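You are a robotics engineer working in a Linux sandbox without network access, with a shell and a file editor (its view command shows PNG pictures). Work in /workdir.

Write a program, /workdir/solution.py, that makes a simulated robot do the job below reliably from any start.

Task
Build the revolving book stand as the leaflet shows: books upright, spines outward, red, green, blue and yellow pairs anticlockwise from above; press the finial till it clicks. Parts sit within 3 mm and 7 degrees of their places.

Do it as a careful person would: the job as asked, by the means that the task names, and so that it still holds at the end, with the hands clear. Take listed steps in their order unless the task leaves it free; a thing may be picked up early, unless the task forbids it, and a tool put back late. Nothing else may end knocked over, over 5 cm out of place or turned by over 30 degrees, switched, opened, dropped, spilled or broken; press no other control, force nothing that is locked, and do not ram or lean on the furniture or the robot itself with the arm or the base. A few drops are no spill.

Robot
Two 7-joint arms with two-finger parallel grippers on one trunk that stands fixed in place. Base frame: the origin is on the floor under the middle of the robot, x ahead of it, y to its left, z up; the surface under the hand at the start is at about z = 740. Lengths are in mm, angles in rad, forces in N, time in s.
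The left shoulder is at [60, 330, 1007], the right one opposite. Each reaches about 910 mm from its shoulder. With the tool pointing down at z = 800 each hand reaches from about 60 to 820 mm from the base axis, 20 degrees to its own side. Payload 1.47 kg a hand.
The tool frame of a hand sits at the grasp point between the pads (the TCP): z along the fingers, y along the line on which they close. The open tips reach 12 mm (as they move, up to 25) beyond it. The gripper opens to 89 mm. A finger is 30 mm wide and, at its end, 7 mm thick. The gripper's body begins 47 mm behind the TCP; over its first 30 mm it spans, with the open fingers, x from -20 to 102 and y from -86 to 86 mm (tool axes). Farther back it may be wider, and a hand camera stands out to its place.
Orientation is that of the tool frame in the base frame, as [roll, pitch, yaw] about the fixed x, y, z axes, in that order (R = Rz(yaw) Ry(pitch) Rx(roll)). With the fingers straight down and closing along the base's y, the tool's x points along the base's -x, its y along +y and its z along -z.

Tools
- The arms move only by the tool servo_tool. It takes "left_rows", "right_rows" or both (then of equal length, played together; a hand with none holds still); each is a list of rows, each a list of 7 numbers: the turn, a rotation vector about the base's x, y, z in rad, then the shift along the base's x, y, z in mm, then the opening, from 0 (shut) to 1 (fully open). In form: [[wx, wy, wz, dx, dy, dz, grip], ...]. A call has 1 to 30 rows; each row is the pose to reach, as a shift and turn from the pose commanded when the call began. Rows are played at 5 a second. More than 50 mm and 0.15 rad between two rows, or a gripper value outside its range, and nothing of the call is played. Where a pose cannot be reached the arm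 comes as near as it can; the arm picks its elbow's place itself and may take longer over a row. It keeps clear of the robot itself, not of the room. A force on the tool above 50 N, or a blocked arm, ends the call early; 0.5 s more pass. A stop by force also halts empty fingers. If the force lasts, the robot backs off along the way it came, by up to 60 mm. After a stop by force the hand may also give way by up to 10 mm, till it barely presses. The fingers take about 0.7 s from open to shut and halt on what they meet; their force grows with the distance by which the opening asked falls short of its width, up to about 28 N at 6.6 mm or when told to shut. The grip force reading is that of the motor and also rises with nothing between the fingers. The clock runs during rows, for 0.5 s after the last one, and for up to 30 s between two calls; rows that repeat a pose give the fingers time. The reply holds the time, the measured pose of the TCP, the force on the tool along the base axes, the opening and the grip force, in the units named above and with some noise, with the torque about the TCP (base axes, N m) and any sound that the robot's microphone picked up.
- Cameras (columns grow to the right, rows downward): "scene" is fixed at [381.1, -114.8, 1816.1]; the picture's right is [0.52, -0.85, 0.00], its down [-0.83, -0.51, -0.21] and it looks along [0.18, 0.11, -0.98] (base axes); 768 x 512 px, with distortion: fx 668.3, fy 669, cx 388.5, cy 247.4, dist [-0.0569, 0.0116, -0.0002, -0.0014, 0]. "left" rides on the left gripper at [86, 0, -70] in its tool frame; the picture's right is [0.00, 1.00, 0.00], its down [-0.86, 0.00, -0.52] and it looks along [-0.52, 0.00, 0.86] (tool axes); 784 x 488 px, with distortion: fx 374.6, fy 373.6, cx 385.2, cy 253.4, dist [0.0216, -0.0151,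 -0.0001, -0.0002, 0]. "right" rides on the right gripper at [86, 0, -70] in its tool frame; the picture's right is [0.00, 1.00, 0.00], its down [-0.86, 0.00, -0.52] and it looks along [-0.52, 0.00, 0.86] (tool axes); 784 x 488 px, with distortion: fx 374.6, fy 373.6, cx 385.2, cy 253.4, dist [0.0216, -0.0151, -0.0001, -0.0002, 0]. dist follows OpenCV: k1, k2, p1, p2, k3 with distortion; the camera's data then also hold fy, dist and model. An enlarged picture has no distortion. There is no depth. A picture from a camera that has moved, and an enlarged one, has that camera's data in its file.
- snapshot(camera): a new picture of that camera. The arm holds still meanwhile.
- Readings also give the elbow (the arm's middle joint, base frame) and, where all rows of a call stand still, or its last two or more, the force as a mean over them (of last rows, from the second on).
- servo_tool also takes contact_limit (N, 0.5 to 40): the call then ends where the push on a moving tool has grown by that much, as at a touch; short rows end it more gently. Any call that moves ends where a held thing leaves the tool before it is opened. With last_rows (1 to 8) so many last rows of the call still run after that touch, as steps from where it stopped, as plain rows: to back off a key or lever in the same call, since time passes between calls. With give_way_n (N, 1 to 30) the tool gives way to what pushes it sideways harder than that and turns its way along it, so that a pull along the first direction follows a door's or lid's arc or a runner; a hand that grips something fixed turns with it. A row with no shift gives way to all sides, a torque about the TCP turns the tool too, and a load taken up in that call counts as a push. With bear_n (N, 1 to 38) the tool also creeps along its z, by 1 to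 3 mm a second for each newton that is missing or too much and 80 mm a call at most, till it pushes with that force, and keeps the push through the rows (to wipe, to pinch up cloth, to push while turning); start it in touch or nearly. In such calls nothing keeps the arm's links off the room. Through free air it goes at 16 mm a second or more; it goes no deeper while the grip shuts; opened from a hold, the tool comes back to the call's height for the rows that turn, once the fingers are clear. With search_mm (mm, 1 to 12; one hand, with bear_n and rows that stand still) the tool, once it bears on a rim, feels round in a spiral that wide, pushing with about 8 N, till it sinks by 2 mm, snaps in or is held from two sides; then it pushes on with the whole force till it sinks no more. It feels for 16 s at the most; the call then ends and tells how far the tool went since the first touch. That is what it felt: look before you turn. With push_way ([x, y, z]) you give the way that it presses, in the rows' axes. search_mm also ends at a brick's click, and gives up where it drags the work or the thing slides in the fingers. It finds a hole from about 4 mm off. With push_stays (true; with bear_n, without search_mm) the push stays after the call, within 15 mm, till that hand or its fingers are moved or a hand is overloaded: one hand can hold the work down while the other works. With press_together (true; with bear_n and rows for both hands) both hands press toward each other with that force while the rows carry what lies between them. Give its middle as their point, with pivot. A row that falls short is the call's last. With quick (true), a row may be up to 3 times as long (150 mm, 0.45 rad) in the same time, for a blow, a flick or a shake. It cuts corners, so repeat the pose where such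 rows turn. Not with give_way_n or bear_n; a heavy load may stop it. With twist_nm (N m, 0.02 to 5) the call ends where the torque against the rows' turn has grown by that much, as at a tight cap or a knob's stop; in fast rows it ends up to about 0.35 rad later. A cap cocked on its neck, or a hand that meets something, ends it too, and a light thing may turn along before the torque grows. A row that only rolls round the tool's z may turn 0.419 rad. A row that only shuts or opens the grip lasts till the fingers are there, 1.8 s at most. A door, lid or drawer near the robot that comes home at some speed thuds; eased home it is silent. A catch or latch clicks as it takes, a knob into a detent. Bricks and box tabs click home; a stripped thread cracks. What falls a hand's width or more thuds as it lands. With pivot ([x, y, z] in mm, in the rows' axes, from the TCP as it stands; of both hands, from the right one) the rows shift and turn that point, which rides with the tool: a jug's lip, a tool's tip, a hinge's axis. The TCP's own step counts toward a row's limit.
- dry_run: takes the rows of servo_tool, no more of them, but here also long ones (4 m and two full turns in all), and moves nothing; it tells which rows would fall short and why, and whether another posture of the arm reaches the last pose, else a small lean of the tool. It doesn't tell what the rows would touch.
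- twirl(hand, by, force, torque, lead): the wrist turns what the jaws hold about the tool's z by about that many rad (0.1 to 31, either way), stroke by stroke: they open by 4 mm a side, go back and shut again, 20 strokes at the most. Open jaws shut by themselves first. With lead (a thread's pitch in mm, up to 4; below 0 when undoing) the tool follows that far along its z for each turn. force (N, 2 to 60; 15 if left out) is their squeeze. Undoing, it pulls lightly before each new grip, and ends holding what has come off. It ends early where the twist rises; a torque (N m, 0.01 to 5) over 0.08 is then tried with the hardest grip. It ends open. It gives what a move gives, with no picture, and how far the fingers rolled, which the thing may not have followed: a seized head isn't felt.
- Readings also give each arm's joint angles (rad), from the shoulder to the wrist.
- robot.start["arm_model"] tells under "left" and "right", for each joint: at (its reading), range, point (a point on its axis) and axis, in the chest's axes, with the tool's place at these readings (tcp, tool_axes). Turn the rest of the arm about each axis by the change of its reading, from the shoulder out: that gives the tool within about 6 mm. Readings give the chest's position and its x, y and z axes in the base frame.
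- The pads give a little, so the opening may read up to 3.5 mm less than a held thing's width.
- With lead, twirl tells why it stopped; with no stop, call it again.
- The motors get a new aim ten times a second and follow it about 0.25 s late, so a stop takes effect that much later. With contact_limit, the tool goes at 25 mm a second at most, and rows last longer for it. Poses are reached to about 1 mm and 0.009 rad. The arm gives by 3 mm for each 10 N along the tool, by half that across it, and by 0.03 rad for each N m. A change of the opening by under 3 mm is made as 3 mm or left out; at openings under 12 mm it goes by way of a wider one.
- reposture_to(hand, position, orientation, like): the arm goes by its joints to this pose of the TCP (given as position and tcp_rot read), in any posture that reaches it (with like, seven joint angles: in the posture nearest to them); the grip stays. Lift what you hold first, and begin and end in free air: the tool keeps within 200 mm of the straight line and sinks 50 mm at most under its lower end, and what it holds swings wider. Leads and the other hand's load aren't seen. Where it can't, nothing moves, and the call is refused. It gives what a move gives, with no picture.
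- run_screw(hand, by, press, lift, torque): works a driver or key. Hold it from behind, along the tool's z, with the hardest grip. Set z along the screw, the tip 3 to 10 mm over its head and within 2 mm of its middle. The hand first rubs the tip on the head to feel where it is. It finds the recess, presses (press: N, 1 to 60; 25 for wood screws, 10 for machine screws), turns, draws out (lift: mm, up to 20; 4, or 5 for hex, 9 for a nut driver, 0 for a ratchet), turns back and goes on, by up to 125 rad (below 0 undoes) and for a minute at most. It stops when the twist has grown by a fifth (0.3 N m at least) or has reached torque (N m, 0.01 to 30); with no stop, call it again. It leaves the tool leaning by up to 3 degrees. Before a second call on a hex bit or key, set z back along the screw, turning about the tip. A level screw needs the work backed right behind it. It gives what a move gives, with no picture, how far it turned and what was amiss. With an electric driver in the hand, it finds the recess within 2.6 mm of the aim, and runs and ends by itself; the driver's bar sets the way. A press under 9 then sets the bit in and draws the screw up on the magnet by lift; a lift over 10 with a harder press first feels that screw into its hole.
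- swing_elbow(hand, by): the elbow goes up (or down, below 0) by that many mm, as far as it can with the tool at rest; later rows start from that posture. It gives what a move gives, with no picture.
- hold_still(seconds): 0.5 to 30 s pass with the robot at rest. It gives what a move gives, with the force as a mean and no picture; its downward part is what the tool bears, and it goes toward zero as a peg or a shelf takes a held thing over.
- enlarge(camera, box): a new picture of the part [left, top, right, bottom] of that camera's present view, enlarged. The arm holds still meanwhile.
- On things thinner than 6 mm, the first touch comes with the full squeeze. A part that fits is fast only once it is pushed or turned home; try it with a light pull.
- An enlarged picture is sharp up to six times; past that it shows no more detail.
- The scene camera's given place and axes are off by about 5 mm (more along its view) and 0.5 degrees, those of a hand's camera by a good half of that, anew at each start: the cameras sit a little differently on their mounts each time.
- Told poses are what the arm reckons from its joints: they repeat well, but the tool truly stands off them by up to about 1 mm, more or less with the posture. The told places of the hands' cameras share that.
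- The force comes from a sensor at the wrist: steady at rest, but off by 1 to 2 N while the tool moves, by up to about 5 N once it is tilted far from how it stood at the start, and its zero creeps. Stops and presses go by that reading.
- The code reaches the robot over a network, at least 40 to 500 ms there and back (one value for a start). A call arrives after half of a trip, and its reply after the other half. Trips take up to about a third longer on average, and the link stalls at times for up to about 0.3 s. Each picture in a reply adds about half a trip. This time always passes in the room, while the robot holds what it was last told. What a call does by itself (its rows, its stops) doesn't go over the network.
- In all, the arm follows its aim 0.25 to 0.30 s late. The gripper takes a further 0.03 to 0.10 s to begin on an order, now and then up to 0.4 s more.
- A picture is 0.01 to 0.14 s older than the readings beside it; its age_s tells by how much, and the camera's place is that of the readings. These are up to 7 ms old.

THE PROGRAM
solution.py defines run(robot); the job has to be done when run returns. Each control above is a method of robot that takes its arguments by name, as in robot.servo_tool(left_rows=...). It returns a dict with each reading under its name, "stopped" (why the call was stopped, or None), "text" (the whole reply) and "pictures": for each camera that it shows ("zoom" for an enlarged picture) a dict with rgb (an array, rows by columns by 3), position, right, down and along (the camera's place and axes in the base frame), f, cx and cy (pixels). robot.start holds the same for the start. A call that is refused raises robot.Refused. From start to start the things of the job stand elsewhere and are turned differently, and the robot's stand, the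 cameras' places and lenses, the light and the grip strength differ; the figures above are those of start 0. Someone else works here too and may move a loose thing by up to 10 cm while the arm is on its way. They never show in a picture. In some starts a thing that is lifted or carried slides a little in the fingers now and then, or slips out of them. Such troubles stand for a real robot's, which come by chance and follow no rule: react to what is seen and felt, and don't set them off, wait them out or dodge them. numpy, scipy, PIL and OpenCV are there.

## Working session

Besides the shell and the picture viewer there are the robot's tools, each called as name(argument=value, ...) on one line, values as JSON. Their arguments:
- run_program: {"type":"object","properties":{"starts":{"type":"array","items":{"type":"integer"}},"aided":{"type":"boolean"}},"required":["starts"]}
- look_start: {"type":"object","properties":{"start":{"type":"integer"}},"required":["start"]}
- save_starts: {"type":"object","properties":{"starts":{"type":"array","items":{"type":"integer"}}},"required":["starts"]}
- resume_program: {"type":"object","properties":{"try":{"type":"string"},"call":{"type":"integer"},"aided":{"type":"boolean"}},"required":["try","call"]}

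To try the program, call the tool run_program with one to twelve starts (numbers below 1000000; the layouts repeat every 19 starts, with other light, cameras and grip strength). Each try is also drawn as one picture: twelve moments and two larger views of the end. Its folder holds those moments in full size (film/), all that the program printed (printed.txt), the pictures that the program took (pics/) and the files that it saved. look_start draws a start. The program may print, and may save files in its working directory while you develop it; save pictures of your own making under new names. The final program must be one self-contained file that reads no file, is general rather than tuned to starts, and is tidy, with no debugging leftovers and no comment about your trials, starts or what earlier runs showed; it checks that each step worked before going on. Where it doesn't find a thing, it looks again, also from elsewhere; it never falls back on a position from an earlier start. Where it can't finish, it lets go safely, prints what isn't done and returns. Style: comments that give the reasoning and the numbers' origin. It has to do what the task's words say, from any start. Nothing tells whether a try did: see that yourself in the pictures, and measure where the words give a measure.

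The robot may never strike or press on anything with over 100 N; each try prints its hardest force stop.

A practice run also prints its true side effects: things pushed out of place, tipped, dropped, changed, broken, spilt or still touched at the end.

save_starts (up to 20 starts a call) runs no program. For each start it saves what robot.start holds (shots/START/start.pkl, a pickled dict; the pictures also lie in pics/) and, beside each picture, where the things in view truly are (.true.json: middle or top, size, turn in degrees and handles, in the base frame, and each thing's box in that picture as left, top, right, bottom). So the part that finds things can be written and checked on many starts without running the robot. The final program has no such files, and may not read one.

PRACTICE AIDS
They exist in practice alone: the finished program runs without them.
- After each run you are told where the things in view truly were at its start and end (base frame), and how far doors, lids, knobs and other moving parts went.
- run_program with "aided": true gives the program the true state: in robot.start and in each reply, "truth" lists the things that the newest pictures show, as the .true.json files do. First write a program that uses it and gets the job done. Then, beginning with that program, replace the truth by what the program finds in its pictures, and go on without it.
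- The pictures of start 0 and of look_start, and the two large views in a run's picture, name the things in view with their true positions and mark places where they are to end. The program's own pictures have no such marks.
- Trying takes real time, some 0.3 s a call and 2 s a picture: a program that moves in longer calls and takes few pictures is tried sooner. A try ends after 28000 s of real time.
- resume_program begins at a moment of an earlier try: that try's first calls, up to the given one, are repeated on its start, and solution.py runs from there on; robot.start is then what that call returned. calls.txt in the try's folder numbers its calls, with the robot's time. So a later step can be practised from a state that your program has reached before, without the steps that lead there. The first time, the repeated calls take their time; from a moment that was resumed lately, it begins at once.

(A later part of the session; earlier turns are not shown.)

```bash
cd /workdir && cat src/14_view.py src/16_find.py
```

```text
# ---------------------------------------------------------------------------------------------
# Pictures, and fitting a shape's edges to them.
# ---------------------------------------------------------------------------------------------

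# Ranges of hue (degrees), saturation and brightness, sampled from the kit under various light.
COLOURS = {
    "wood": ((14, 33), (0.33, 1), 25), "pale": ((31, 64), (0.13, 0.6), 80),
    "brass": ((33, 60), (0.55, 1), 30), "white": ((-40, 320), (0, 0.24), 175),
    "felt": ((75, 195), (0.05, 0.42), 12), "red": ((-30, 13), (0.36, 1), 35),
    "green": ((85, 170), (0.38, 1), 25), "blue": ((200, 255), (0.3, 1), 25),
    "yellow": ((38, 66), (0.42, 1), 60)}
FELT_TINT = np.array([0.833, 1.0, 0.85])


class View:
    """One picture of a hand camera, freed of lens distortion."""

    def __init__(self, picture, hand):
        self.hand, self.tool = hand, hand.pose
        self.fingers = gripper_boxes(hand.opening)[:10]
        self.load = [Thing(hand.thing.shape, hand.thing.pose)] if hand.thing else []
        # The camera's data count from a pixel's corner, OpenCV from its middle.
        self.K = np.array([[picture["f"], 0, picture["cx"] - 0.5],
                           [0, picture.get("fy", picture["f"]), picture["cy"] - 0.5], [0, 0, 1]])
        self.rgb = np.ascontiguousarray(picture["rgb"], np.uint8)
        self.size = self.rgb.shape[1::-1]
        if picture.get("dist") is not None:
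            maps = cv2.initUndistortRectifyMap(self.K, np.array(picture["dist"], float), None, self.K,
                                               self.size, cv2.CV_32FC1)
            self.rgb = cv2.remap(self.rgb, *maps, cv2.INTER_CUBIC, borderMode=cv2.BORDER_REPLICATE)
        self.smooth = cv2.GaussianBlur(self.rgb.astype(np.float32), (0, 0), 0.9)
        u, _, v = np.linalg.svd(np.array([picture[k] for k in ("right", "down", "along")], float).T)
        self.told = Pose(picture["position"], u @ v)
        self.masks = {}

    @property
    def camera(self):
        return self.told @ self.hand.mount

    def project(self, points):
        q = self.camera.inverse()(np.atleast_2d(points)) @ self.K.T
        return q[:, :2] / np.maximum(q[:, 2:], 1.0)

    def sees(self, points, screens=()):
        """Which points lie in the picture, hidden neither by the fingers nor by other things."""
        pixels = self.project(points)
        seen = (pixels > 3).all(1) & (pixels < np.subtract(self.size, 4)).all(1)
        for pose, boxes in [(self.tool, self.fingers)] + [(t.pose, t.shape.boxes) for t in screens]:
            back = pose.inverse()
            seen &= ~behind_boxes(back(points), back(self.camera.p), boxes)
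        return seen

    def clear_of(self, screens):
        """Where the picture shows neither the fingers nor these things."""
        mask = np.ones(self.size[::-1], np.uint8)
        for pose, boxes in [(self.tool, self.fingers)] + [(t.pose, t.shape.boxes) for t in screens]:
            for low, high in boxes:
                corners = self.project(pose(box_corners((np.add(low, -3), np.add(high, 3)))))
                cv2.fillConvexPoly(mask, cv2.convexHull(np.clip(corners, -9999, 9999).astype(np.int32)), 0)
        return mask.astype(np.float32)

    def felt_balance(self):
        """Channel gains that give the table's felt its usual tint, undoing the colour cast."""
        r, g, b = self.smooth.transpose(2, 0, 1)
        felt = np.median(self.smooth[(g > 1.06 * r) & (g > b) & (g < 1.7 * r)], axis=0)
        return np.clip(np.nan_to_num(FELT_TINT * felt[1] / felt, nan=1.0), 0.8, 1.25)

    def mask(self, name):
        if name not in self.masks:
            self.masks[name] = self.segment(name)
        return self.masks[name]

    def segment(self, name):
        """Where the picture shows a colour; "dark" is a hole or slot in wood."""
        if name == "dark":
            red = self.smooth[..., 0]
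            around = cv2.morphologyEx(red, cv2.MORPH_CLOSE, np.ones((25, 25), np.uint8))
            return (red < 0.5 * around).astype(np.float32)
        balanced = (self.smooth * self.hand.balance).astype(np.float32)
        hue, saturation, value = cv2.split(cv2.cvtColor(balanced, cv2.COLOR_RGB2HSV))
        (h0, h1), (s0, s1), darkest = COLOURS[name]
        hue = (hue + 40) % 360 - 40
        return ((hue >= h0) & (hue <= h1) & (saturation >= s0) & (saturation <= s1)
                & (value >= darkest)).astype(np.float32)

    def shows(self, name, points, screens=()):
        """The colour mask at those points that are in sight."""
        u, v = np.round(self.project(points)[self.sees(points, screens)]).astype(int).T
        return self.mask(name)[v, u]

    def edges_across(self, pixels, normals, reach):
        """Offsets and strengths (0 to 1) of the six clearest edges along each normal."""
        steps = np.arange(-reach - 1, reach + 1.01, 0.5)
        along = np.c_[normals[:, 1], -normals[:, 0]]
        lanes = []
        for aside in (-1.5, 0, 1.5):
            at = ((pixels + aside * along)[:, None] + steps[:, None] * normals[:, None]).astype(np.float32)
            lanes.append(cv2.remap(self.smooth, at[..., 0], at[..., 1], cv2.INTER_CUBIC,
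                                   borderMode=cv2.BORDER_REPLICATE))
        mean = sum(lanes) / 3
        slope = np.linalg.norm(mean[:, 2:] - mean[:, :-2], axis=2)
        askew = np.linalg.norm(lanes[2] - lanes[0], axis=2)[:, 2:-2] / 3
        before, here, after = slope[:, :-2], slope[:, 1:-1], slope[:, 2:]
        # Grain alone gives slopes of about 2 grey levels a pixel; edges that run askew count less.
        clear = np.maximum(here - 1.5 * askew - 1.5, 0) * (here >= before) * (here > after)
        offsets = steps[2:-2] + 0.25 * (before - after) / np.minimum(before - 2 * here + after, -1e-3)
        best = np.argsort(-clear, axis=1)[:, :6]
        clear = np.take_along_axis(clear, best, 1)
        return np.take_along_axis(offsets, best, 1) * (clear > 0), clear / (clear + 4)


def nudged(pose, step, about=(0, 0, 0)):
    """The pose after a shift and a turn (six numbers) in its own axes, about a point of its own."""
    R = turn(step[3:])
    return pose @ Pose(step[:3] + about - R @ about, R)


class Edges:
    """A shape's outline laid over one picture, with the picture's edges near each sample."""

    def __init__(self, shape, pose, view, spread, about, screens):
        samples = shape.outline(pose.inverse()(view.camera.p))
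        screens = [*screens, *(load for load in view.load if load.shape is not shape)]
        samples = samples[view.sees(pose(samples[:, :3]), screens)]
        self.view, self.points = view, samples[:, :3]
        self.pixels = view.project(pose(self.points))
        along = view.project(pose(self.points + 0.05 * samples[:, 3:])) - self.pixels
        self.normals = np.c_[-along[:, 1], along[:, 0]] / (np.hypot(*along.T)[:, None] + 1e-12)
        self.jacobian = np.stack([self.shift(nudged(pose, 1e-3 * axis, about)) * 1e3
                                  for axis in np.eye(6)], axis=1)
        # An edge is good to about 0.7 pixels, and the models to about 0.2 mm.
        self.blur = np.full(len(samples), np.hypot(0.7, 0.2 * view.K[0, 0] / norm(pose.p - view.camera.p)))
        self.offsets = self.strengths = np.zeros((0, 6))
        if len(samples):
            reach = np.linalg.norm(self.jacobian * spread, axis=1).max() * 2.5 + 7 * self.blur[0]
            self.offsets, self.strengths = view.edges_across(self.pixels, self.normals, min(int(reach), 120))

    def shift(self, pose):
        return ((self.view.project(pose(self.points)) - self.pixels) * self.normals).sum(1)


class Fit:
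    """The pose near `guess` at which a shape's outline lies best on the pictures' edges.

    `spread` tells how far off the guess may be (three shifts, three turns, in the shape's axes).
    A cloud of trial poses that shrinks round the best one gets past stray edges; least squares
    then finish. `support` is the share of the visible outline that lies on an edge."""

    DICE = np.random.default_rng(0)

    def __init__(self, shape, guess, views, spread, about=(0, 0, 0), screens=(), start=np.zeros(6)):
        spread, about = np.maximum(spread, 1e-6), np.array(about, float)
        self.step, self.support, self.supports = start.copy(), 0.0, [0.0]
        self.pose = nudged(guess, self.step, about)
        for share, slack in [(1, 1), (0.6, 1), (0.35, 1), (0.2, 1), (0.1, 1), (0, 3), (0, 2), (0, 1), (0, 1)]:
            self.edges = [Edges(shape, self.pose, view, share * spread, about, screens) for view in views]
            J, blur, offsets, strengths = (np.concatenate([getattr(e, name) for e in self.edges])
                                           for name in ("jacobian", "blur", "offsets", "strengths"))
            if len(J) < 15:
                return
            if share:
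                trials = np.vstack([np.zeros(6), self.DICE.normal(size=(500, 6))]) * share * spread
                width = np.hypot(blur, 0.3 * share * np.linalg.norm(J * spread, axis=1))
                moved = (trials @ J.T / width).astype(np.float32)
                near = np.zeros_like(moved)
                for offset, strength in zip(np.float32(offsets.T / width), np.float32(strengths.T)):
                    near = np.maximum(near, strength / (1 + (moved - offset) ** 2))
                self.step += trials[np.argmax(near.mean(1) - 0.002 * (((self.step + trials) / spread) ** 2).sum(1))]
            else:
                weights = strengths / (1 + (offsets / (slack * blur[:, None])) ** 2) ** 2
                self.matched = offsets[np.arange(len(J)), weights.argmax(1)]
                self.weight = weights.max(1) / blur ** 2
                normal = J.T @ (J * self.weight[:, None]) + np.diag(spread ** -2.0)
                self.step += np.linalg.solve(normal, J.T @ (self.weight * self.matched) - self.step / spread ** 2)
            self.pose = nudged(guess, self.step, about)
        met = [((abs(e.offsets) < 1.5 * e.blur[:, None]) & (e.strengths > 0.25)).any(1) for e in self.edges]
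        self.support, self.supports = float(np.concatenate(met).mean()), [m.sum() / max(len(m), 1) for m in met]


def best_fit(shape, guess, views, spread, about=(0, 0, 0), screens=()):
    """A fit can settle on a parallel edge, so a doubtful one is tried again from where it ended."""
    best = Fit(shape, guess, views, spread, about, screens)
    for _ in range(3):
        if best.support > 0.9:
            break
        best = max(best, Fit(shape, guess, views, spread, about, screens, best.step), key=lambda f: f.support)
    return best


def calibrate(hand, fits):
    """Finds how the camera sits on its mount: only with the right mount do views of the deck
    from several headings and places agree. Returns the deck's pose and the misfit in pixels."""
    deck = upright(np.mean([fit.pose.p for fit in fits], axis=0), fits[0].pose.yaw)
    deck.p[2] = min((TABLE, TRAY, DECK_SEAT), key=lambda z: abs(z - deck.p[2]) - 5 * (z == TRAY))

    def misses(x):
        hand.mount = nudged(Pose(), x[:6])
        return np.concatenate([(fit.edges[0].shift(nudged(deck, x[6:])) - fit.matched) * np.sqrt(fit.weight)
                               for fit in fits])

    # The mount is told to 3 mm and 0.3 degrees; the deck lies level at a known height.
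    spread = np.array([3, 3, 3, 0.005, 0.005, 0.005, 9, 9, 0.05, 0.001, 0.001, 0.1])
    x = np.zeros(12)
    for _ in range(4):
        miss = misses(x)
        J = np.stack([(misses(x + 1e-4 * axis) - miss) * 1e4 for axis in np.eye(12)], axis=1)
        x -= np.linalg.solve(J.T @ J + np.diag(spread ** -2.0), J.T @ miss + x / spread ** 2)
    return nudged(deck, x[6:]), float(np.sqrt(np.mean(misses(x) ** 2)))
# ---------------------------------------------------------------------------------------------
# Finding things anywhere on the table. Colour masks are laid out as plans at the height of a
# part's top; only what truly lies at that height coincides in pictures from several places.
# ---------------------------------------------------------------------------------------------

class Plan:
    """A grid over the table, by default over all that the arms reach; rows run along x."""

    CELL = 1.5

    def __init__(self, views, screens=(), low=(190, -760), high=(900, 560)):
        self.views, self.low = views, np.array(low, float)
        self.clear = [view.clear_of(screens) for view in views]
        self.shape = tuple(((high - self.low) / self.CELL).astype(int))

    def place(self, cells):
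        return self.low + self.CELL * np.asarray(cells)

    def stack(self, colour, heights):
        """For each view: where the colour shows at all these heights, and where that is in sight."""
        shown, seen = [], []
        for view, clear in zip(self.views, self.clear):
            both, camera, planes = np.dstack([view.mask(colour), clear]), view.camera, []
            for z in heights:
                plane = np.c_[[0, self.CELL, 0], [self.CELL, 0, 0], at_height(self.low, z) - camera.p]
                planes.append(cv2.warpPerspective(both, view.K @ camera.R.T @ plane, self.shape[::-1],
                                                  flags=cv2.INTER_LINEAR | cv2.WARP_INVERSE_MAP))
            least = np.min(planes, axis=0)
            shown.append(least[..., 0] * least[..., 1])
            seen.append(least[..., 1])
        return np.array(shown), np.array(seen)

    def layer(self, colour, *heights):
        shown, seen = self.stack(colour, heights)
        return shown.sum(0) / np.maximum(seen.sum(0), min(len(seen), 1.3))

    def match(self, terms, radius, yaws=(0.0,)):
        """The best score and yaw in each cell. A term is a layer and a function of x and y in the
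        part's frame that tells where the layer should be set and where it should not."""
        half = int(radius / self.CELL)
        x, y = np.mgrid[-half:half + 1, -half:half + 1] * self.CELL
        best, best_yaw = np.full(self.shape, -9.0, np.float32), np.zeros(self.shape)
        for yaw in yaws:
            score, (c, s) = 0, (np.cos(yaw), np.sin(yaw))
            for layer, pattern in terms:
                inside, outside = pattern(c * x + s * y, c * y - s * x)
                kernel = (inside / inside.sum() - outside / outside.sum()) / len(terms)
                score = score + cv2.filter2D(layer, -1, kernel.astype(np.float32), borderType=cv2.BORDER_CONSTANT)
            best_yaw[score > best] = yaw
            best = np.maximum(best, score)
        return best, best_yaw

    def peaks(self, matches, least, apart, most):
        """Poses at the best scores, best first; `matches` holds a match for each height of rest."""
        levels = list(matches)
        scores = np.array([matches[z][0] for z in levels])
        rows, columns = np.indices(self.shape)
        found = []
        while len(found) < most and scores.max() > least:
            level, i, j = np.unravel_index(scores.argmax(), scores.shape)
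            found.append(upright(at_height(self.place((i, j)), levels[level]), matches[levels[level]][1][i, j]))
            found[-1].score = float(scores.max())  # DEV
            scores[:, np.hypot(rows - i, columns - j) < apart / self.CELL] = -9
        return found


def disc(radius, gap, rim):
    return lambda x, y: (np.hypot(x, y) < radius, abs(np.hypot(x, y) - radius - gap - rim / 2) < rim / 2)


def oblong(half_x, half_y, gap, rim):
    def pattern(x, y):
        out = np.maximum(abs(x) - half_x, abs(y) - half_y)
        return out < 0, (out > gap) & (out < gap + rim)
    return pattern


def corner_holes(x, y):
    return disc(4, 2, 3)(abs(x) - HOLE_AT, abs(y) - HOLE_AT)


def slots(x, y):
    four = [oblong(25, 2.5, 2, 4)(a - SLOT_AT[0], b - SLOT_AT[1]) for a, b in ((x, y), (y, -x), (-x, -y), (-y, x))]
    return np.any(four, axis=0)


def find_foot(plan):
    return plan.peaks({TABLE: plan.match([(plan.layer("wood", TABLE + 10), disc(68, 4, 9))], 84)}, 0.45, 80, 2)


def find_deck(plan, thickness, levels, marks):
    matches = {}
    for z in levels:
        dark = plan.layer("dark", z + thickness)
        terms = [(plan.layer("wood", z + thickness), oblong(74, 74, 3, 6))] + [(dark, mark) for mark in marks]
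        matches[z] = plan.match(terms, 118, np.radians(np.arange(-45, 45, 2.5)))
    return plan.peaks(matches, 0.3, 100, 3)


def find_lower_deck(plan):
    return find_deck(plan, PLATE, [TRAY - 3], [corner_holes, slots])


def find_top_deck(plan):
    return find_deck(plan, TOP_PLATE, [TRAY - 3], [corner_holes])


def find_ring(plan):
    return plan.peaks({z: plan.match([(plan.layer("brass", z + RING_HEIGHT), disc(17, 3, 4))], 26)
                       for z in (TABLE, TRAY)}, 0.35, 25, 4)


def find_finial(plan):
    return plan.peaks({z: plan.match([(plan.layer("brass", z + 11), disc(11, 9, 5))], 27)
                       for z in (TABLE, TRAY)}, 0.25, 25, 8)


def find_partitions(plan):
    layer = plan.layer("pale", *(TRAY + np.array([15, 40, 65, 87])))
    return plan.peaks({TRAY: plan.match([(layer, oblong(25, 2.3, 3, 6))], 38, np.radians(np.arange(0, 180, 4)))},
                      0.35, 30, 6)


def find_posts(plan):
    layer = plan.layer("wood", *(TRAY + np.array([16, 35, 55, 75, 90])))
    return plan.peaks({TRAY + 2: plan.match([(layer, disc(5, 5, 6))], 18)}, 0.4, 25, 6)


def find_books(plan):
    return plan.peaks({z: plan.match([(plan.layer("white", z + 69), oblong(22, 9.5, 1.5, 4))], 34,
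                                     np.radians(np.arange(0, 180, 5))) for z in (TABLE, TRAY)}, 0.4, 24, 12)


def grid(*axes):
    return np.array(list(itertools.product(*axes)), float)


def book_colour(pose, views, screens):
    """The colour of a book's covers, or None if they show none."""
    covers = pose(grid(np.linspace(-20, 20, 9), (-11.7, 11.7), (20, 35, 45, 55, 62, 69.5)))
    share = {name: np.concatenate([view.shows(name, covers, screens) for view in views] + [[0]]).mean()
             for name in ("red", "green", "blue", "yellow")}
    name = max(share, key=share.get)
    return name if share[name] > 0.2 else None


def spine_evidence(pose, colour, views, screens):
    """Above zero if the pose's +x end is the spine: that end is bound in the covers' colour,
    while the other shows the pages. Both are taken at the same distance from the pages' middle."""
    end = np.vstack([grid((23.6, 24.4, 25.2), np.linspace(-6, 6, 7), (69.7,)),
                     grid((26.3,), np.linspace(-6, 6, 5), (15, 22, 35, 65))])
    shares = [np.concatenate([view.shows(colour, pose(end * (side, 1, 1) - (1.25, 0, 0)), screens)
                              for view in views] + [[0]]).mean() for side in (1, -1)]
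    return float(shares[0] - shares[1])


def lying_finial(middle, yaw):
    """The finial on its side, where it tips 0.12 rad onto its bulb; `middle` is on the surface."""
    return upright(middle, yaw) @ Pose([-13, 0, 11], turn([0, PI / 2 + 0.12, 0]))


def bare_felt(plan, foot=None):
    """For each cell, how far it is to anything but bare felt, were the foot taken away."""
    felt = np.uint8(cv2.medianBlur(plan.stack("felt", [TABLE])[0].max(0), 5) > 0.5)
    if foot:
        felt[np.linalg.norm(plan.place(np.dstack(np.indices(plan.shape))) - foot.pose.p[:2], axis=2) < 75] = 1
    return cv2.distanceTransform(np.pad(felt[1:-1, 1:-1], 1), cv2.DIST_L2, 5) * plan.CELL


def leaflet_cloud(plan):
    """The leaflet's board: a wide sheet of paper that rises at about 55 degrees from its near edge."""
    paper = np.uint8(plan.layer("white", TABLE) + plan.layer("pale", TABLE) > 0.5)
    paper = cv2.morphologyEx(paper, cv2.MORPH_OPEN, np.ones((7, 7), np.uint8))
    labels, _ = ndimage.label(paper)
    board = np.isin(labels, [k + 1 for k, (_, columns) in enumerate(ndimage.find_objects(labels))
                             if (columns.stop - columns.start) * plan.CELL > 280])
    edge = [plan.place((board[:, j].argmax(), j)) for j in range(0, plan.shape[1], 6) if board[:, j].any()]
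    return np.array([(x + 0.62 * rise, y, TABLE + rise) for x, y in edge for rise in range(0, 290, 10)]).reshape(-1, 3)
```

```bash
cd /workdir && cat src/20_hand.py
```

```text
# ---------------------------------------------------------------------------------------------
# One arm with its gripper and camera.
# ---------------------------------------------------------------------------------------------

# Fingertips and loads cross the table at this height, which clears the finished stand.
CROSSING = SPINDLE_TOP + 25


class Hand:
    """One arm, moved by whole poses in the base frame."""

    def __init__(self, robot, side):
        self.robot, self.side, self.sign = robot, side, 1 if side == "left" else -1
        self.mount = Pose()             # how the camera truly sits, in its told axes
        self.balance = np.ones(3)
        self.thing = self.held = None   # the load, and its pose in the tool frame
        self.asked_opening = FULL_OPENING
        self.read(robot.start)
        self.aim = self.pose            # rows count from the commanded pose, so it is tracked here
        self.wide = View(robot.start["pictures"][side], self)

    def read(self, reply):
        def value(name):
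            return reply[f"{self.side}_{name}"]
        self.reply = reply
        self.pose = Pose(value("position"), Rotation.from_euler("xyz", value("tcp_rot")).as_matrix())
        self.force = np.array(value("ft_force"), float)
        self.opening = float(value("opening"))
        self.joints = np.array(value("joint angles"), float)
        if self.thing:
            self.thing.pose = self.pose @ self.held

    def look(self, points=None):
        """A new picture, enlarged round the given points if there are any."""
        if points is not None:
            pixels = self.wide.project((self.wide.tool @ self.pose.inverse())(points))
            size = np.array(self.wide.size, float)
            low, high = np.clip(pixels.min(0) - 25, 0, size), np.clip(pixels.max(0) + 25, 0, size)
            half = size / 2 * max(((high - low) / size).max(), 1 / 6)
            if half[0] < 0.45 * size[0]:
                middle = np.clip((low + high) / 2, half, size - half)
                box = np.r_[middle - half, middle + half].tolist()
                return View(self.robot.enlarge(camera=self.side, box=box)["pictures"]["zoom"], self)
        return View(self.robot.snapshot(camera=self.side)["pictures"][self.side], self)

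    def bearing(self, point):
        d = point - SHOULDER[self.side]
        return np.arctan2(d[1], d[0])

    def spare_reach(self, tool):
        """By the arm's model the wrist lies 247 mm behind the TCP and 76 mm toward the shoulder,
        and at most 649 mm from it."""
        along, way = tool.R[:, 2], tool.p - 247 * tool.R[:, 2] - SHOULDER[self.side]
        return 649 - np.hypot(way @ along, norm(np.cross(way, along)) - 76)

    def within_reach(self, tool):
        for _ in range(3):
            tool = tool.shifted(turn_z(self.bearing(tool.p))[:, 0] * min(self.spare_reach(tool) - 6, 0))
        return tool

    def wrist(self, tool=None):
        """The last joint's angle, anticlockwise from above, now or foreseen for a pose. It is zero
        with the camera facing away from the forearm and ends at 3.05 rad either way."""
        now = self.joints[6] * self.sign
        if tool is None:
            return now
        return wrap(now + tool.yaw - self.aim.yaw - self.bearing(tool.p) + self.bearing(self.aim.p))

    def play(self, poses, **options):
        """Plays poses as rows; True if a touch, a force or a slip stopped them."""
        while poses:
            # 20 rows keep a call's turn under half a revolution, where rotation vectors wrap.
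            part, poses, start = poses[:20], poses[20:], self.aim
            rows = np.array([np.r_[turn_vector(q.R @ start.R.T).round(3), (q.p - start.p).round(1),
                                   self.asked_opening / FULL_OPENING] for q in part])
            self.read(self.robot.servo_tool(**{f"{self.side}_rows": rows.tolist()}, **options))
            by, shift = rows[-1, :3], rows[-1, 3:6]
            if "bear_n" in options or (self.reply["stopped"] and "contact_limit" not in options):
                self.aim = self.pose
            else:
                # After a touch the commanded pose lies on the line, as far along as the tool got.
                share = (self.pose.p - start.p) @ shift / (shift @ shift + 1e-9) if self.reply["stopped"] else 1
                self.aim = Pose(start.p + share * shift, turn(np.clip(share, 0, 1) * by) @ start.R)
            if self.reply["stopped"]:
                return True
        return False

    def path(self, stops, speed):
        """Straight legs in steps of one row, turning the way that keeps the wrist off its end."""
        poses, start, wrist = [], self.aim, self.wrist()
        for stop in stops:
            by = self.wrist(stop) - wrist + self.bearing(stop.p) - self.bearing(start.p)
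            lean = turn_vector(turn_z(-by) @ stop.R @ start.R.T)
            count = int(max(norm(stop.p - start.p) / (speed / 5), np.hypot(by, norm(lean)) / 0.14)) + 1
            for share in np.arange(1, count + 1) / count:
                poses.append(self.within_reach(Pose(start.p + share * (stop.p - start.p),
                                                    turn_z(share * by) @ turn(share * lean) @ start.R)))
            start, wrist = stop, self.wrist(stop)
        return poses

    def go(self, *stops, speed=220.0, opening=None):
        """Moves through free air."""
        if opening is not None:
            self.asked_opening = opening
        poses = self.path(stops, speed)
        if self.play(poses + poses[-1:]):
            raise Trouble(f"the {self.side} arm was stopped: {self.reply['stopped']}")
        if norm(self.pose.p - self.aim.p) > 4 or norm(turn_vector(self.pose.R @ self.aim.R.T)) > 0.04:
            self.aim = self.pose
            raise Trouble(f"the {self.side} arm fell short of its aim")
        # Readings scatter round the commanded pose, so leaning on them keeps the reckoning true.
        self.aim = Pose(0.85 * self.aim.p + 0.15 * self.pose.p,
                        turn(0.15 * turn_vector(self.pose.R @ self.aim.R.T)) @ self.aim.R)

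    def feel(self, tool, speed, limit):
        """Moves until the push has grown by `limit`; True if it did."""
        return self.play(self.path([tool], speed), contact_limit=limit)

    def set_opening(self, opening):
        self.asked_opening = opening
        self.play([self.aim])

    def lifted(self, tool):
        """The pose raised till fingers, camera and load are above everything."""
        points = [box_corners(box) for box in gripper_boxes(18)]
        if self.thing:
            points.append(self.held(self.thing.shape.cloud))
        return tool.shifted(UP * max(CROSSING - tool(np.vstack(points))[:, 2].min(), 0))

    def travel(self, tool, opening=None):
        """Up, across and down. The arm's spare joint creeps, and is set right on the way."""
        if self.lifted(self.aim).p[2] > self.aim.p[2] + 1:
            self.go(self.lifted(self.aim))
        if max(abs(self.joints[[2, 4]])) > 0.9 and self.aim.R[2, 2] < -0.99:
            self.straighten(self.aim)
        above = self.lifted(tool)
        self.go(above, above, tool, opening=opening)

    def straighten(self, tool):
        """Goes by the joints to a pose, with the elbow upright over the arm."""
        bearing = self.bearing(tool.p)
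        like = [-self.sign * bearing, 0.0, 0.0, 2.0, 0.0, 1.0, self.sign * wrap(heading_of(tool) - bearing)]
        try:
            self.read(self.robot.reposture_to(
                hand=self.side, position=tool.p.tolist(), like=[float(a) for a in like],
                orientation=Rotation.from_matrix(tool.R).as_euler("xyz").tolist()))
            self.aim = self.pose if self.reply["stopped"] else tool
        except self.robot.Refused:
            self.go(tool)

    def holding_at(self, goal):
        """The tool's pose that puts the load at `goal`."""
        return goal @ self.held.inverse()

    def settle(self, goal, within=0.6):
        """Brings the load's underside to `goal`. The joints move in steps worth up to 1 mm, while
        the readings are good to 0.1 mm, so the aim is nudged till a step falls near enough."""
        self.go(self.holding_at(goal), speed=120)
        for _ in range(4):
            miss = at_height(goal.p - self.thing.pose.p, 0)
            if norm(miss) < within:
                break
            self.play([self.aim.shifted(0.5 * miss)])

    def lower(self, z, limit=4.0):
        """Lowers the load till it rests; True if that is at the height `z`. Stops come 0.3 s late,
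        so the first and last millimetres, where a touch is likely, go slowly."""
        for stop, speed, push in ((max(self.thing.pose.p[2] - 9, z + 4), 7, limit), (z + 4, 25, 2 * limit),
                                  (z - 4, 7, limit)):
            way = self.thing.pose.p[2] - stop
            if way > 1 and self.feel(self.aim.shifted(-UP * way), speed, push):
                break
        return self.thing.pose.p[2] < z + 1.5

    def release(self, opening):
        self.set_opening(opening)
        self.thing = self.held = None
```

```bash
cd /workdir && cat src/30_bench.py
```

```text
# ---------------------------------------------------------------------------------------------
# The workbench: what stands where, and taking things up.
# ---------------------------------------------------------------------------------------------

# Where the TCP goes (x, y, heading) for the pictures that cover each arm's half of the table.
LOOKOUTS = {"left": [(330, 290, -0.4), (400, 20, 0.3), (580, 130, 0.0), (520, 330, -1.5)],
            "right": [(330, -480, 0.4), (330, -200, -0.3), (600, -250, 0.0), (530, -520, 1.5)]}
FINDERS = {"left": {FOOT: find_foot, LOWER_DECK: find_lower_deck, TOP_DECK: find_top_deck,
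                    PARTITION: find_partitions, RING: find_ring, FINIAL: find_finial},
           "right": {BOOK: find_books, POST: find_posts}}
IN_KIT = {FOOT: 1, RING: 1, LOWER_DECK: 1, PARTITION: 4, POST: 4, BOOK: 8, TOP_DECK: 1, FINIAL: 1}
WIDTH = {FOOT: 8, RING: 36, LOWER_DECK: 31, PARTITION: 5, POST: 13, BOOK: 24, TOP_DECK: 36, FINIAL: 22}
OPENING = {FOOT: 30, RING: 46, LOWER_DECK: 48, PARTITION: 17, POST: 28, BOOK: 33, TOP_DECK: 50, FINIAL: 31}
# How high above a standing part's underside the fingertips end.
TIPS_AT = {FOOT: 105, RING: 1.2, LOWER_DECK: 70, PARTITION: 63, POST: 70, BOOK: 52, TOP_DECK: 9.5, FINIAL: 2}


def on_surface(thing, shift, rise, yaw):
    """The spread of a fit for a thing that rests on something level."""
    if not thing.stands:
        return [rise, shift, shift, yaw, 0.03, 0]
    return [shift, shift, rise, 0.004, 0.004, 0 if isinstance(thing.shape, Turned) else yaw]


def grasp_at(thing, heading, along=0.0, tips_at=None):
    """Fingers straight down on a thing; `heading` counts from the thing's own x."""
    tips_at = TIPS_AT[thing.shape] if tips_at is None else tips_at
    floor = thing.pose.p[2] if thing.stands else thing.pose.p[2] - WIDTH[thing.shape] / 2
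    return upright(at_height(thing.middle, floor), thing.pose.yaw) @ tool_pose(
        [along, 0, tips_at + tip_reach(WIDTH[thing.shape])], heading)


def plain_grasps(thing):
    ways = 4 if thing.shape in (LOWER_DECK, TOP_DECK) else 24 if thing.stands and isinstance(thing.shape, Turned) else 2
    return [grasp_at(thing, 2 * PI * k / ways) for k in range(ways)]


class Bench:
    def __init__(self, robot):
        self.left, self.right = Hand(robot, "left"), Hand(robot, "right")
        self.loose, self.built = [], []
        self.overviews = {"left": [], "right": []}
        self.board = np.zeros((0, 3))
        self.working = None

    def use(self, hand):
        """Only one arm works at a time; the other waits at its own side of the table."""
        if self.working not in (None, hand):
            self.park(self.working)
        self.working = hand

    def park(self, hand):
        hand.travel(tool_pose([300, 480 * hand.sign, 1060], 0.0))

    def survey(self, hand, attempt=0):
        """Looks over an arm's half of the table, on later attempts from other places."""
        self.use(hand)
        aside = turn_z(2.4 * attempt)[:, 1] * 50 * (attempt > 0)
        views = []
        for x, y, heading in LOOKOUTS[hand.side]:
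            lookout = tool_pose(aside + [x, y, 1070], heading, CAMERA_TILT)
            if not views and not self.overviews[hand.side]:
                hand.straighten(lookout)
            hand.travel(lookout, opening=0)
            views.append(hand.look())
        hand.balance = np.median([view.felt_balance() for view in views], axis=0)
        self.overviews[hand.side] = views
        self.take_stock(hand)

    def take_stock(self, hand):
        """Lists the loose things in an arm's overviews: places that fit by colour, then by outline."""
        views, finders = self.overviews[hand.side], FINDERS[hand.side]
        self.loose = [thing for thing in self.loose if thing.shape not in finders]
        for shape, finder in finders.items():
            missing = IN_KIT[shape] - sum(thing.shape is shape for thing in self.built)
            rated = []
            for pose in finder(Plan(views, self.others())) if missing else []:
                if not self.taken(pose.p):
                    thing = Thing(shape, pose)
                    rated.append((self.recognise(thing, views, 3), thing))
            for support, thing in sorted(rated, key=lambda pair: -pair[0])[:missing]:
                if support > 0.4:
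                    self.loose.append(thing)
        for book in self.loose_ones(BOOK) if BOOK in finders else []:
            self.read_book(book, views)
        self.board = leaflet_cloud(Plan(self.overviews["left"] + self.overviews["right"]))

    def taken(self, point):
        return any(np.linalg.norm((thing.cloud - point)[:, :2], axis=1).min() < 8 for thing in self.others())

    def loose_ones(self, shape, colour=None):
        return [thing for thing in self.loose if thing.shape is shape and colour in (None, thing.colour)]

    def others(self, *things):
        return [other for other in self.loose + self.built if other not in things]

    def obstacles(self, *ignored):
        return np.vstack([thing.cloud for thing in self.others(*ignored)] + [self.board, np.zeros((1, 3))])

    def fit(self, thing, views, spread, guess=None):
        near = [other for other in self.others(thing, self.working.thing) if norm(other.middle - thing.middle) < 170]
        return best_fit(thing.shape, guess or thing.pose, views, spread, UP * thing.shape.height / 2, near)

    def recognise(self, thing, views, doubt):
        """Fits a thing that is known to within `doubt` mm; a finial may lie any way round."""
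        guesses = [thing.pose]
        if thing.shape is FINIAL:
            floor = at_height(thing.middle, thing.pose.p[2] - 11 * (not thing.stands))
            guesses = [upright(floor)] + [lying_finial(floor, k * PI / 3) for k in range(6)]
        yaw = 0.35 if thing.shape is FINIAL else 0.015 * doubt
        fit = max((self.fit(thing, views, on_surface(Thing(thing.shape, guess), doubt, 3, yaw), guess)
                   for guess in guesses), key=lambda fit: fit.support)
        thing.pose = fit.pose
        return fit.support

    def read_book(self, book, views):
        book.colour = book_colour(book.pose, views, self.others())
        if book.colour and spine_evidence(book.pose, book.colour, views, self.others()) < 0:
            book.pose = book.pose @ upright([-2.4, 0, 0], PI)

    def calibrate_on(self, hand, deck):
        """Looks at the lower deck from four sides and from one step back."""
        self.use(hand)
        bearing, height = hand.bearing(deck.pose.p), max(deck.pose.p[2] + 190, CROSSING + 25)
        fits = []
        for heading, back in ((-2.2, 0), (-0.7, 0), (0, 100), (0.8, 0), (2.3, 0)):
            place = at_height(deck.pose.p, height + back / 4) - back * turn_z(bearing)[:, 0]
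            hand.travel(tool_pose(place, bearing + heading), opening=OPENING[LOWER_DECK])
            fits.append(self.fit(deck, [hand.look()], [5, 5, 4, 0.01, 0.01, 0.04]))
            if fits[-1].support < 0.65:
                raise Trouble("the lower deck is not where it was seen")
            deck.pose = fits[-1].pose
        deck.pose, misfit = calibrate(hand, fits)
        if misfit > 0.7:
            hand.mount = Pose()
            raise Trouble("the views of the lower deck disagree")

    def best_grasp(self, hand, thing, grasps):
        """The grasp with the most room round the gripper that the arm makes with ease, and that room."""
        points = self.obstacles(thing)
        points = points[np.linalg.norm(points - thing.middle, axis=1).argsort()[:12000]]

        def room(tool):
            return min(clearance(points, tool, OPENING[thing.shape]), hand.spare_reach(tool) - 4,
                       50 * (2.95 - abs(hand.wrist(tool))))

        tool = max(grasps(thing), key=lambda tool: min(room(tool), 12) - abs(hand.wrist(tool))
                   - 1.2 * abs(hand.wrist(tool) - hand.wrist()))
        return tool, room(tool)

    def sight(self, hand, thing, grasps):
        """Looks closely from beside and then from just above the grasp, which gives the thing's
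        height as well. The second look comes last, as things may be moved while the arm travels."""
        tool, _ = self.best_grasp(hand, thing, grasps)
        top = thing.cloud[:, 2].max() + 25
        if norm((thing.middle - self.spindle)[:2]) < 120:
            top = max(top, SPINDLE_TOP - 45)
        aside = tool.R[:, 1] * 45 * np.sign(tool.R[:, 1] @ (SHOULDER[hand.side] - tool.p))
        hand.travel(Pose(at_height(tool.p + aside, max(top + 55, 900)), tool.R), opening=OPENING[thing.shape])
        views = [hand.look(np.vstack([thing.cloud + 6, thing.cloud - 6]))]
        if self.recognise(thing, views, 3) < 0.45:
            raise Trouble(f"the {thing} is not where it was seen")
        if thing.shape is BOOK:
            colour = thing.colour
            self.read_book(thing, views)
            if thing.colour != colour:
                raise Trouble(f"the book that was taken for {colour} is not")
        tool, _ = self.best_grasp(hand, thing, grasps)
        hand.go(Pose(at_height(tool.p, hand.aim.p[2]), tool.R), Pose(at_height(tool.p, top + 20), tool.R))
        views.append(hand.look(thing.cloud))
        fit = self.fit(thing, views, on_surface(thing, 1.5, 2, 0.03))
        if min(fit.supports) < 0.45:
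            raise Trouble(f"the {thing} is not where it was seen")
        thing.pose = fit.pose

    def pick(self, hand, thing, grasps=plain_grasps):
        self.use(hand)
        self.sight(hand, thing, grasps)
        tool, room = self.best_grasp(hand, thing, grasps)
        if room <= 0:
            raise Trouble(f"there is no room for the fingers round the {thing}")
        hand.go(Pose(at_height(tool.p, hand.aim.p[2] - 12), tool.R))
        hand.feel(tool, 25, 5)
        if hand.pose.p[2] > tool.p[2] + 2.5:
            raise Trouble(f"the fingers met something on their way to the {thing}")
        hand.set_opening(0)
        if abs(hand.opening - WIDTH[thing.shape]) > 3.5:
            hand.set_opening(OPENING[thing.shape])
            raise Trouble(f"the fingers missed the {thing}")
        # The pads centre the thing and square it to the line on which they close.
        askew = wrap(hand.pose.yaw - thing.pose.yaw, PI / 2 if thing.shape is LOWER_DECK else PI)
        hand.held = hand.pose.inverse() @ Pose(thing.pose.p, turn_z(askew) @ thing.pose.R)
        hand.held.p[1] = 0
        hand.thing, thing.home = thing, thing.pose
        hand.go(hand.aim.shifted(UP * 25), speed=60)

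    def see_load(self, hand):
        """Measures how the load sits in the fingers, since it may have slid."""
        thing = hand.thing
        views, pinch = [hand.look(thing.cloud)], hand.held.inverse()([0, 0, 15])
        to_own = abs(hand.held.R.T)
        firm, slid = (best_fit(thing.shape, thing.pose, views, np.r_[to_own @ shift, to_own @ swing], pinch)
                      for shift, swing in (([0.3, 0.5, 0.4], [0.005] * 3), ([3, 0.5, 4], [0.008, 0.07, 0.008])))
        fit = slid if slid.support > firm.support + 0.06 else firm
        if fit.support < 0.45:
            raise Trouble(f"the {thing} does not sit in the fingers as it should")
        thing.pose, hand.held = fit.pose, hand.pose.inverse() @ fit.pose

    def set_down(self, hand, goal):
        hand.travel(hand.holding_at(goal.shifted(UP * 25)))
        self.see_load(hand)
        hand.settle(goal.shifted(UP * 14))
        hand.lower(goal.p[2])
        hand.release(OPENING[hand.thing.shape])
        hand.go(hand.lifted(hand.aim))

    def spots(self, foot=None):
        """Places on the table 6 mm apart, and how much bare felt there is round each."""
        plan = Plan(self.overviews["left"] + self.overviews["right"])
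        bare = bare_felt(plan, foot)[::4, ::4]
        cells = np.argwhere(bare >= 0)
        return np.c_[plan.place(4 * cells), np.full(len(cells), TABLE)], bare.ravel()

    @property
    def spindle(self):
        return next((thing.pose.p for thing in self.others() if thing.shape is FOOT), np.zeros(3))
```

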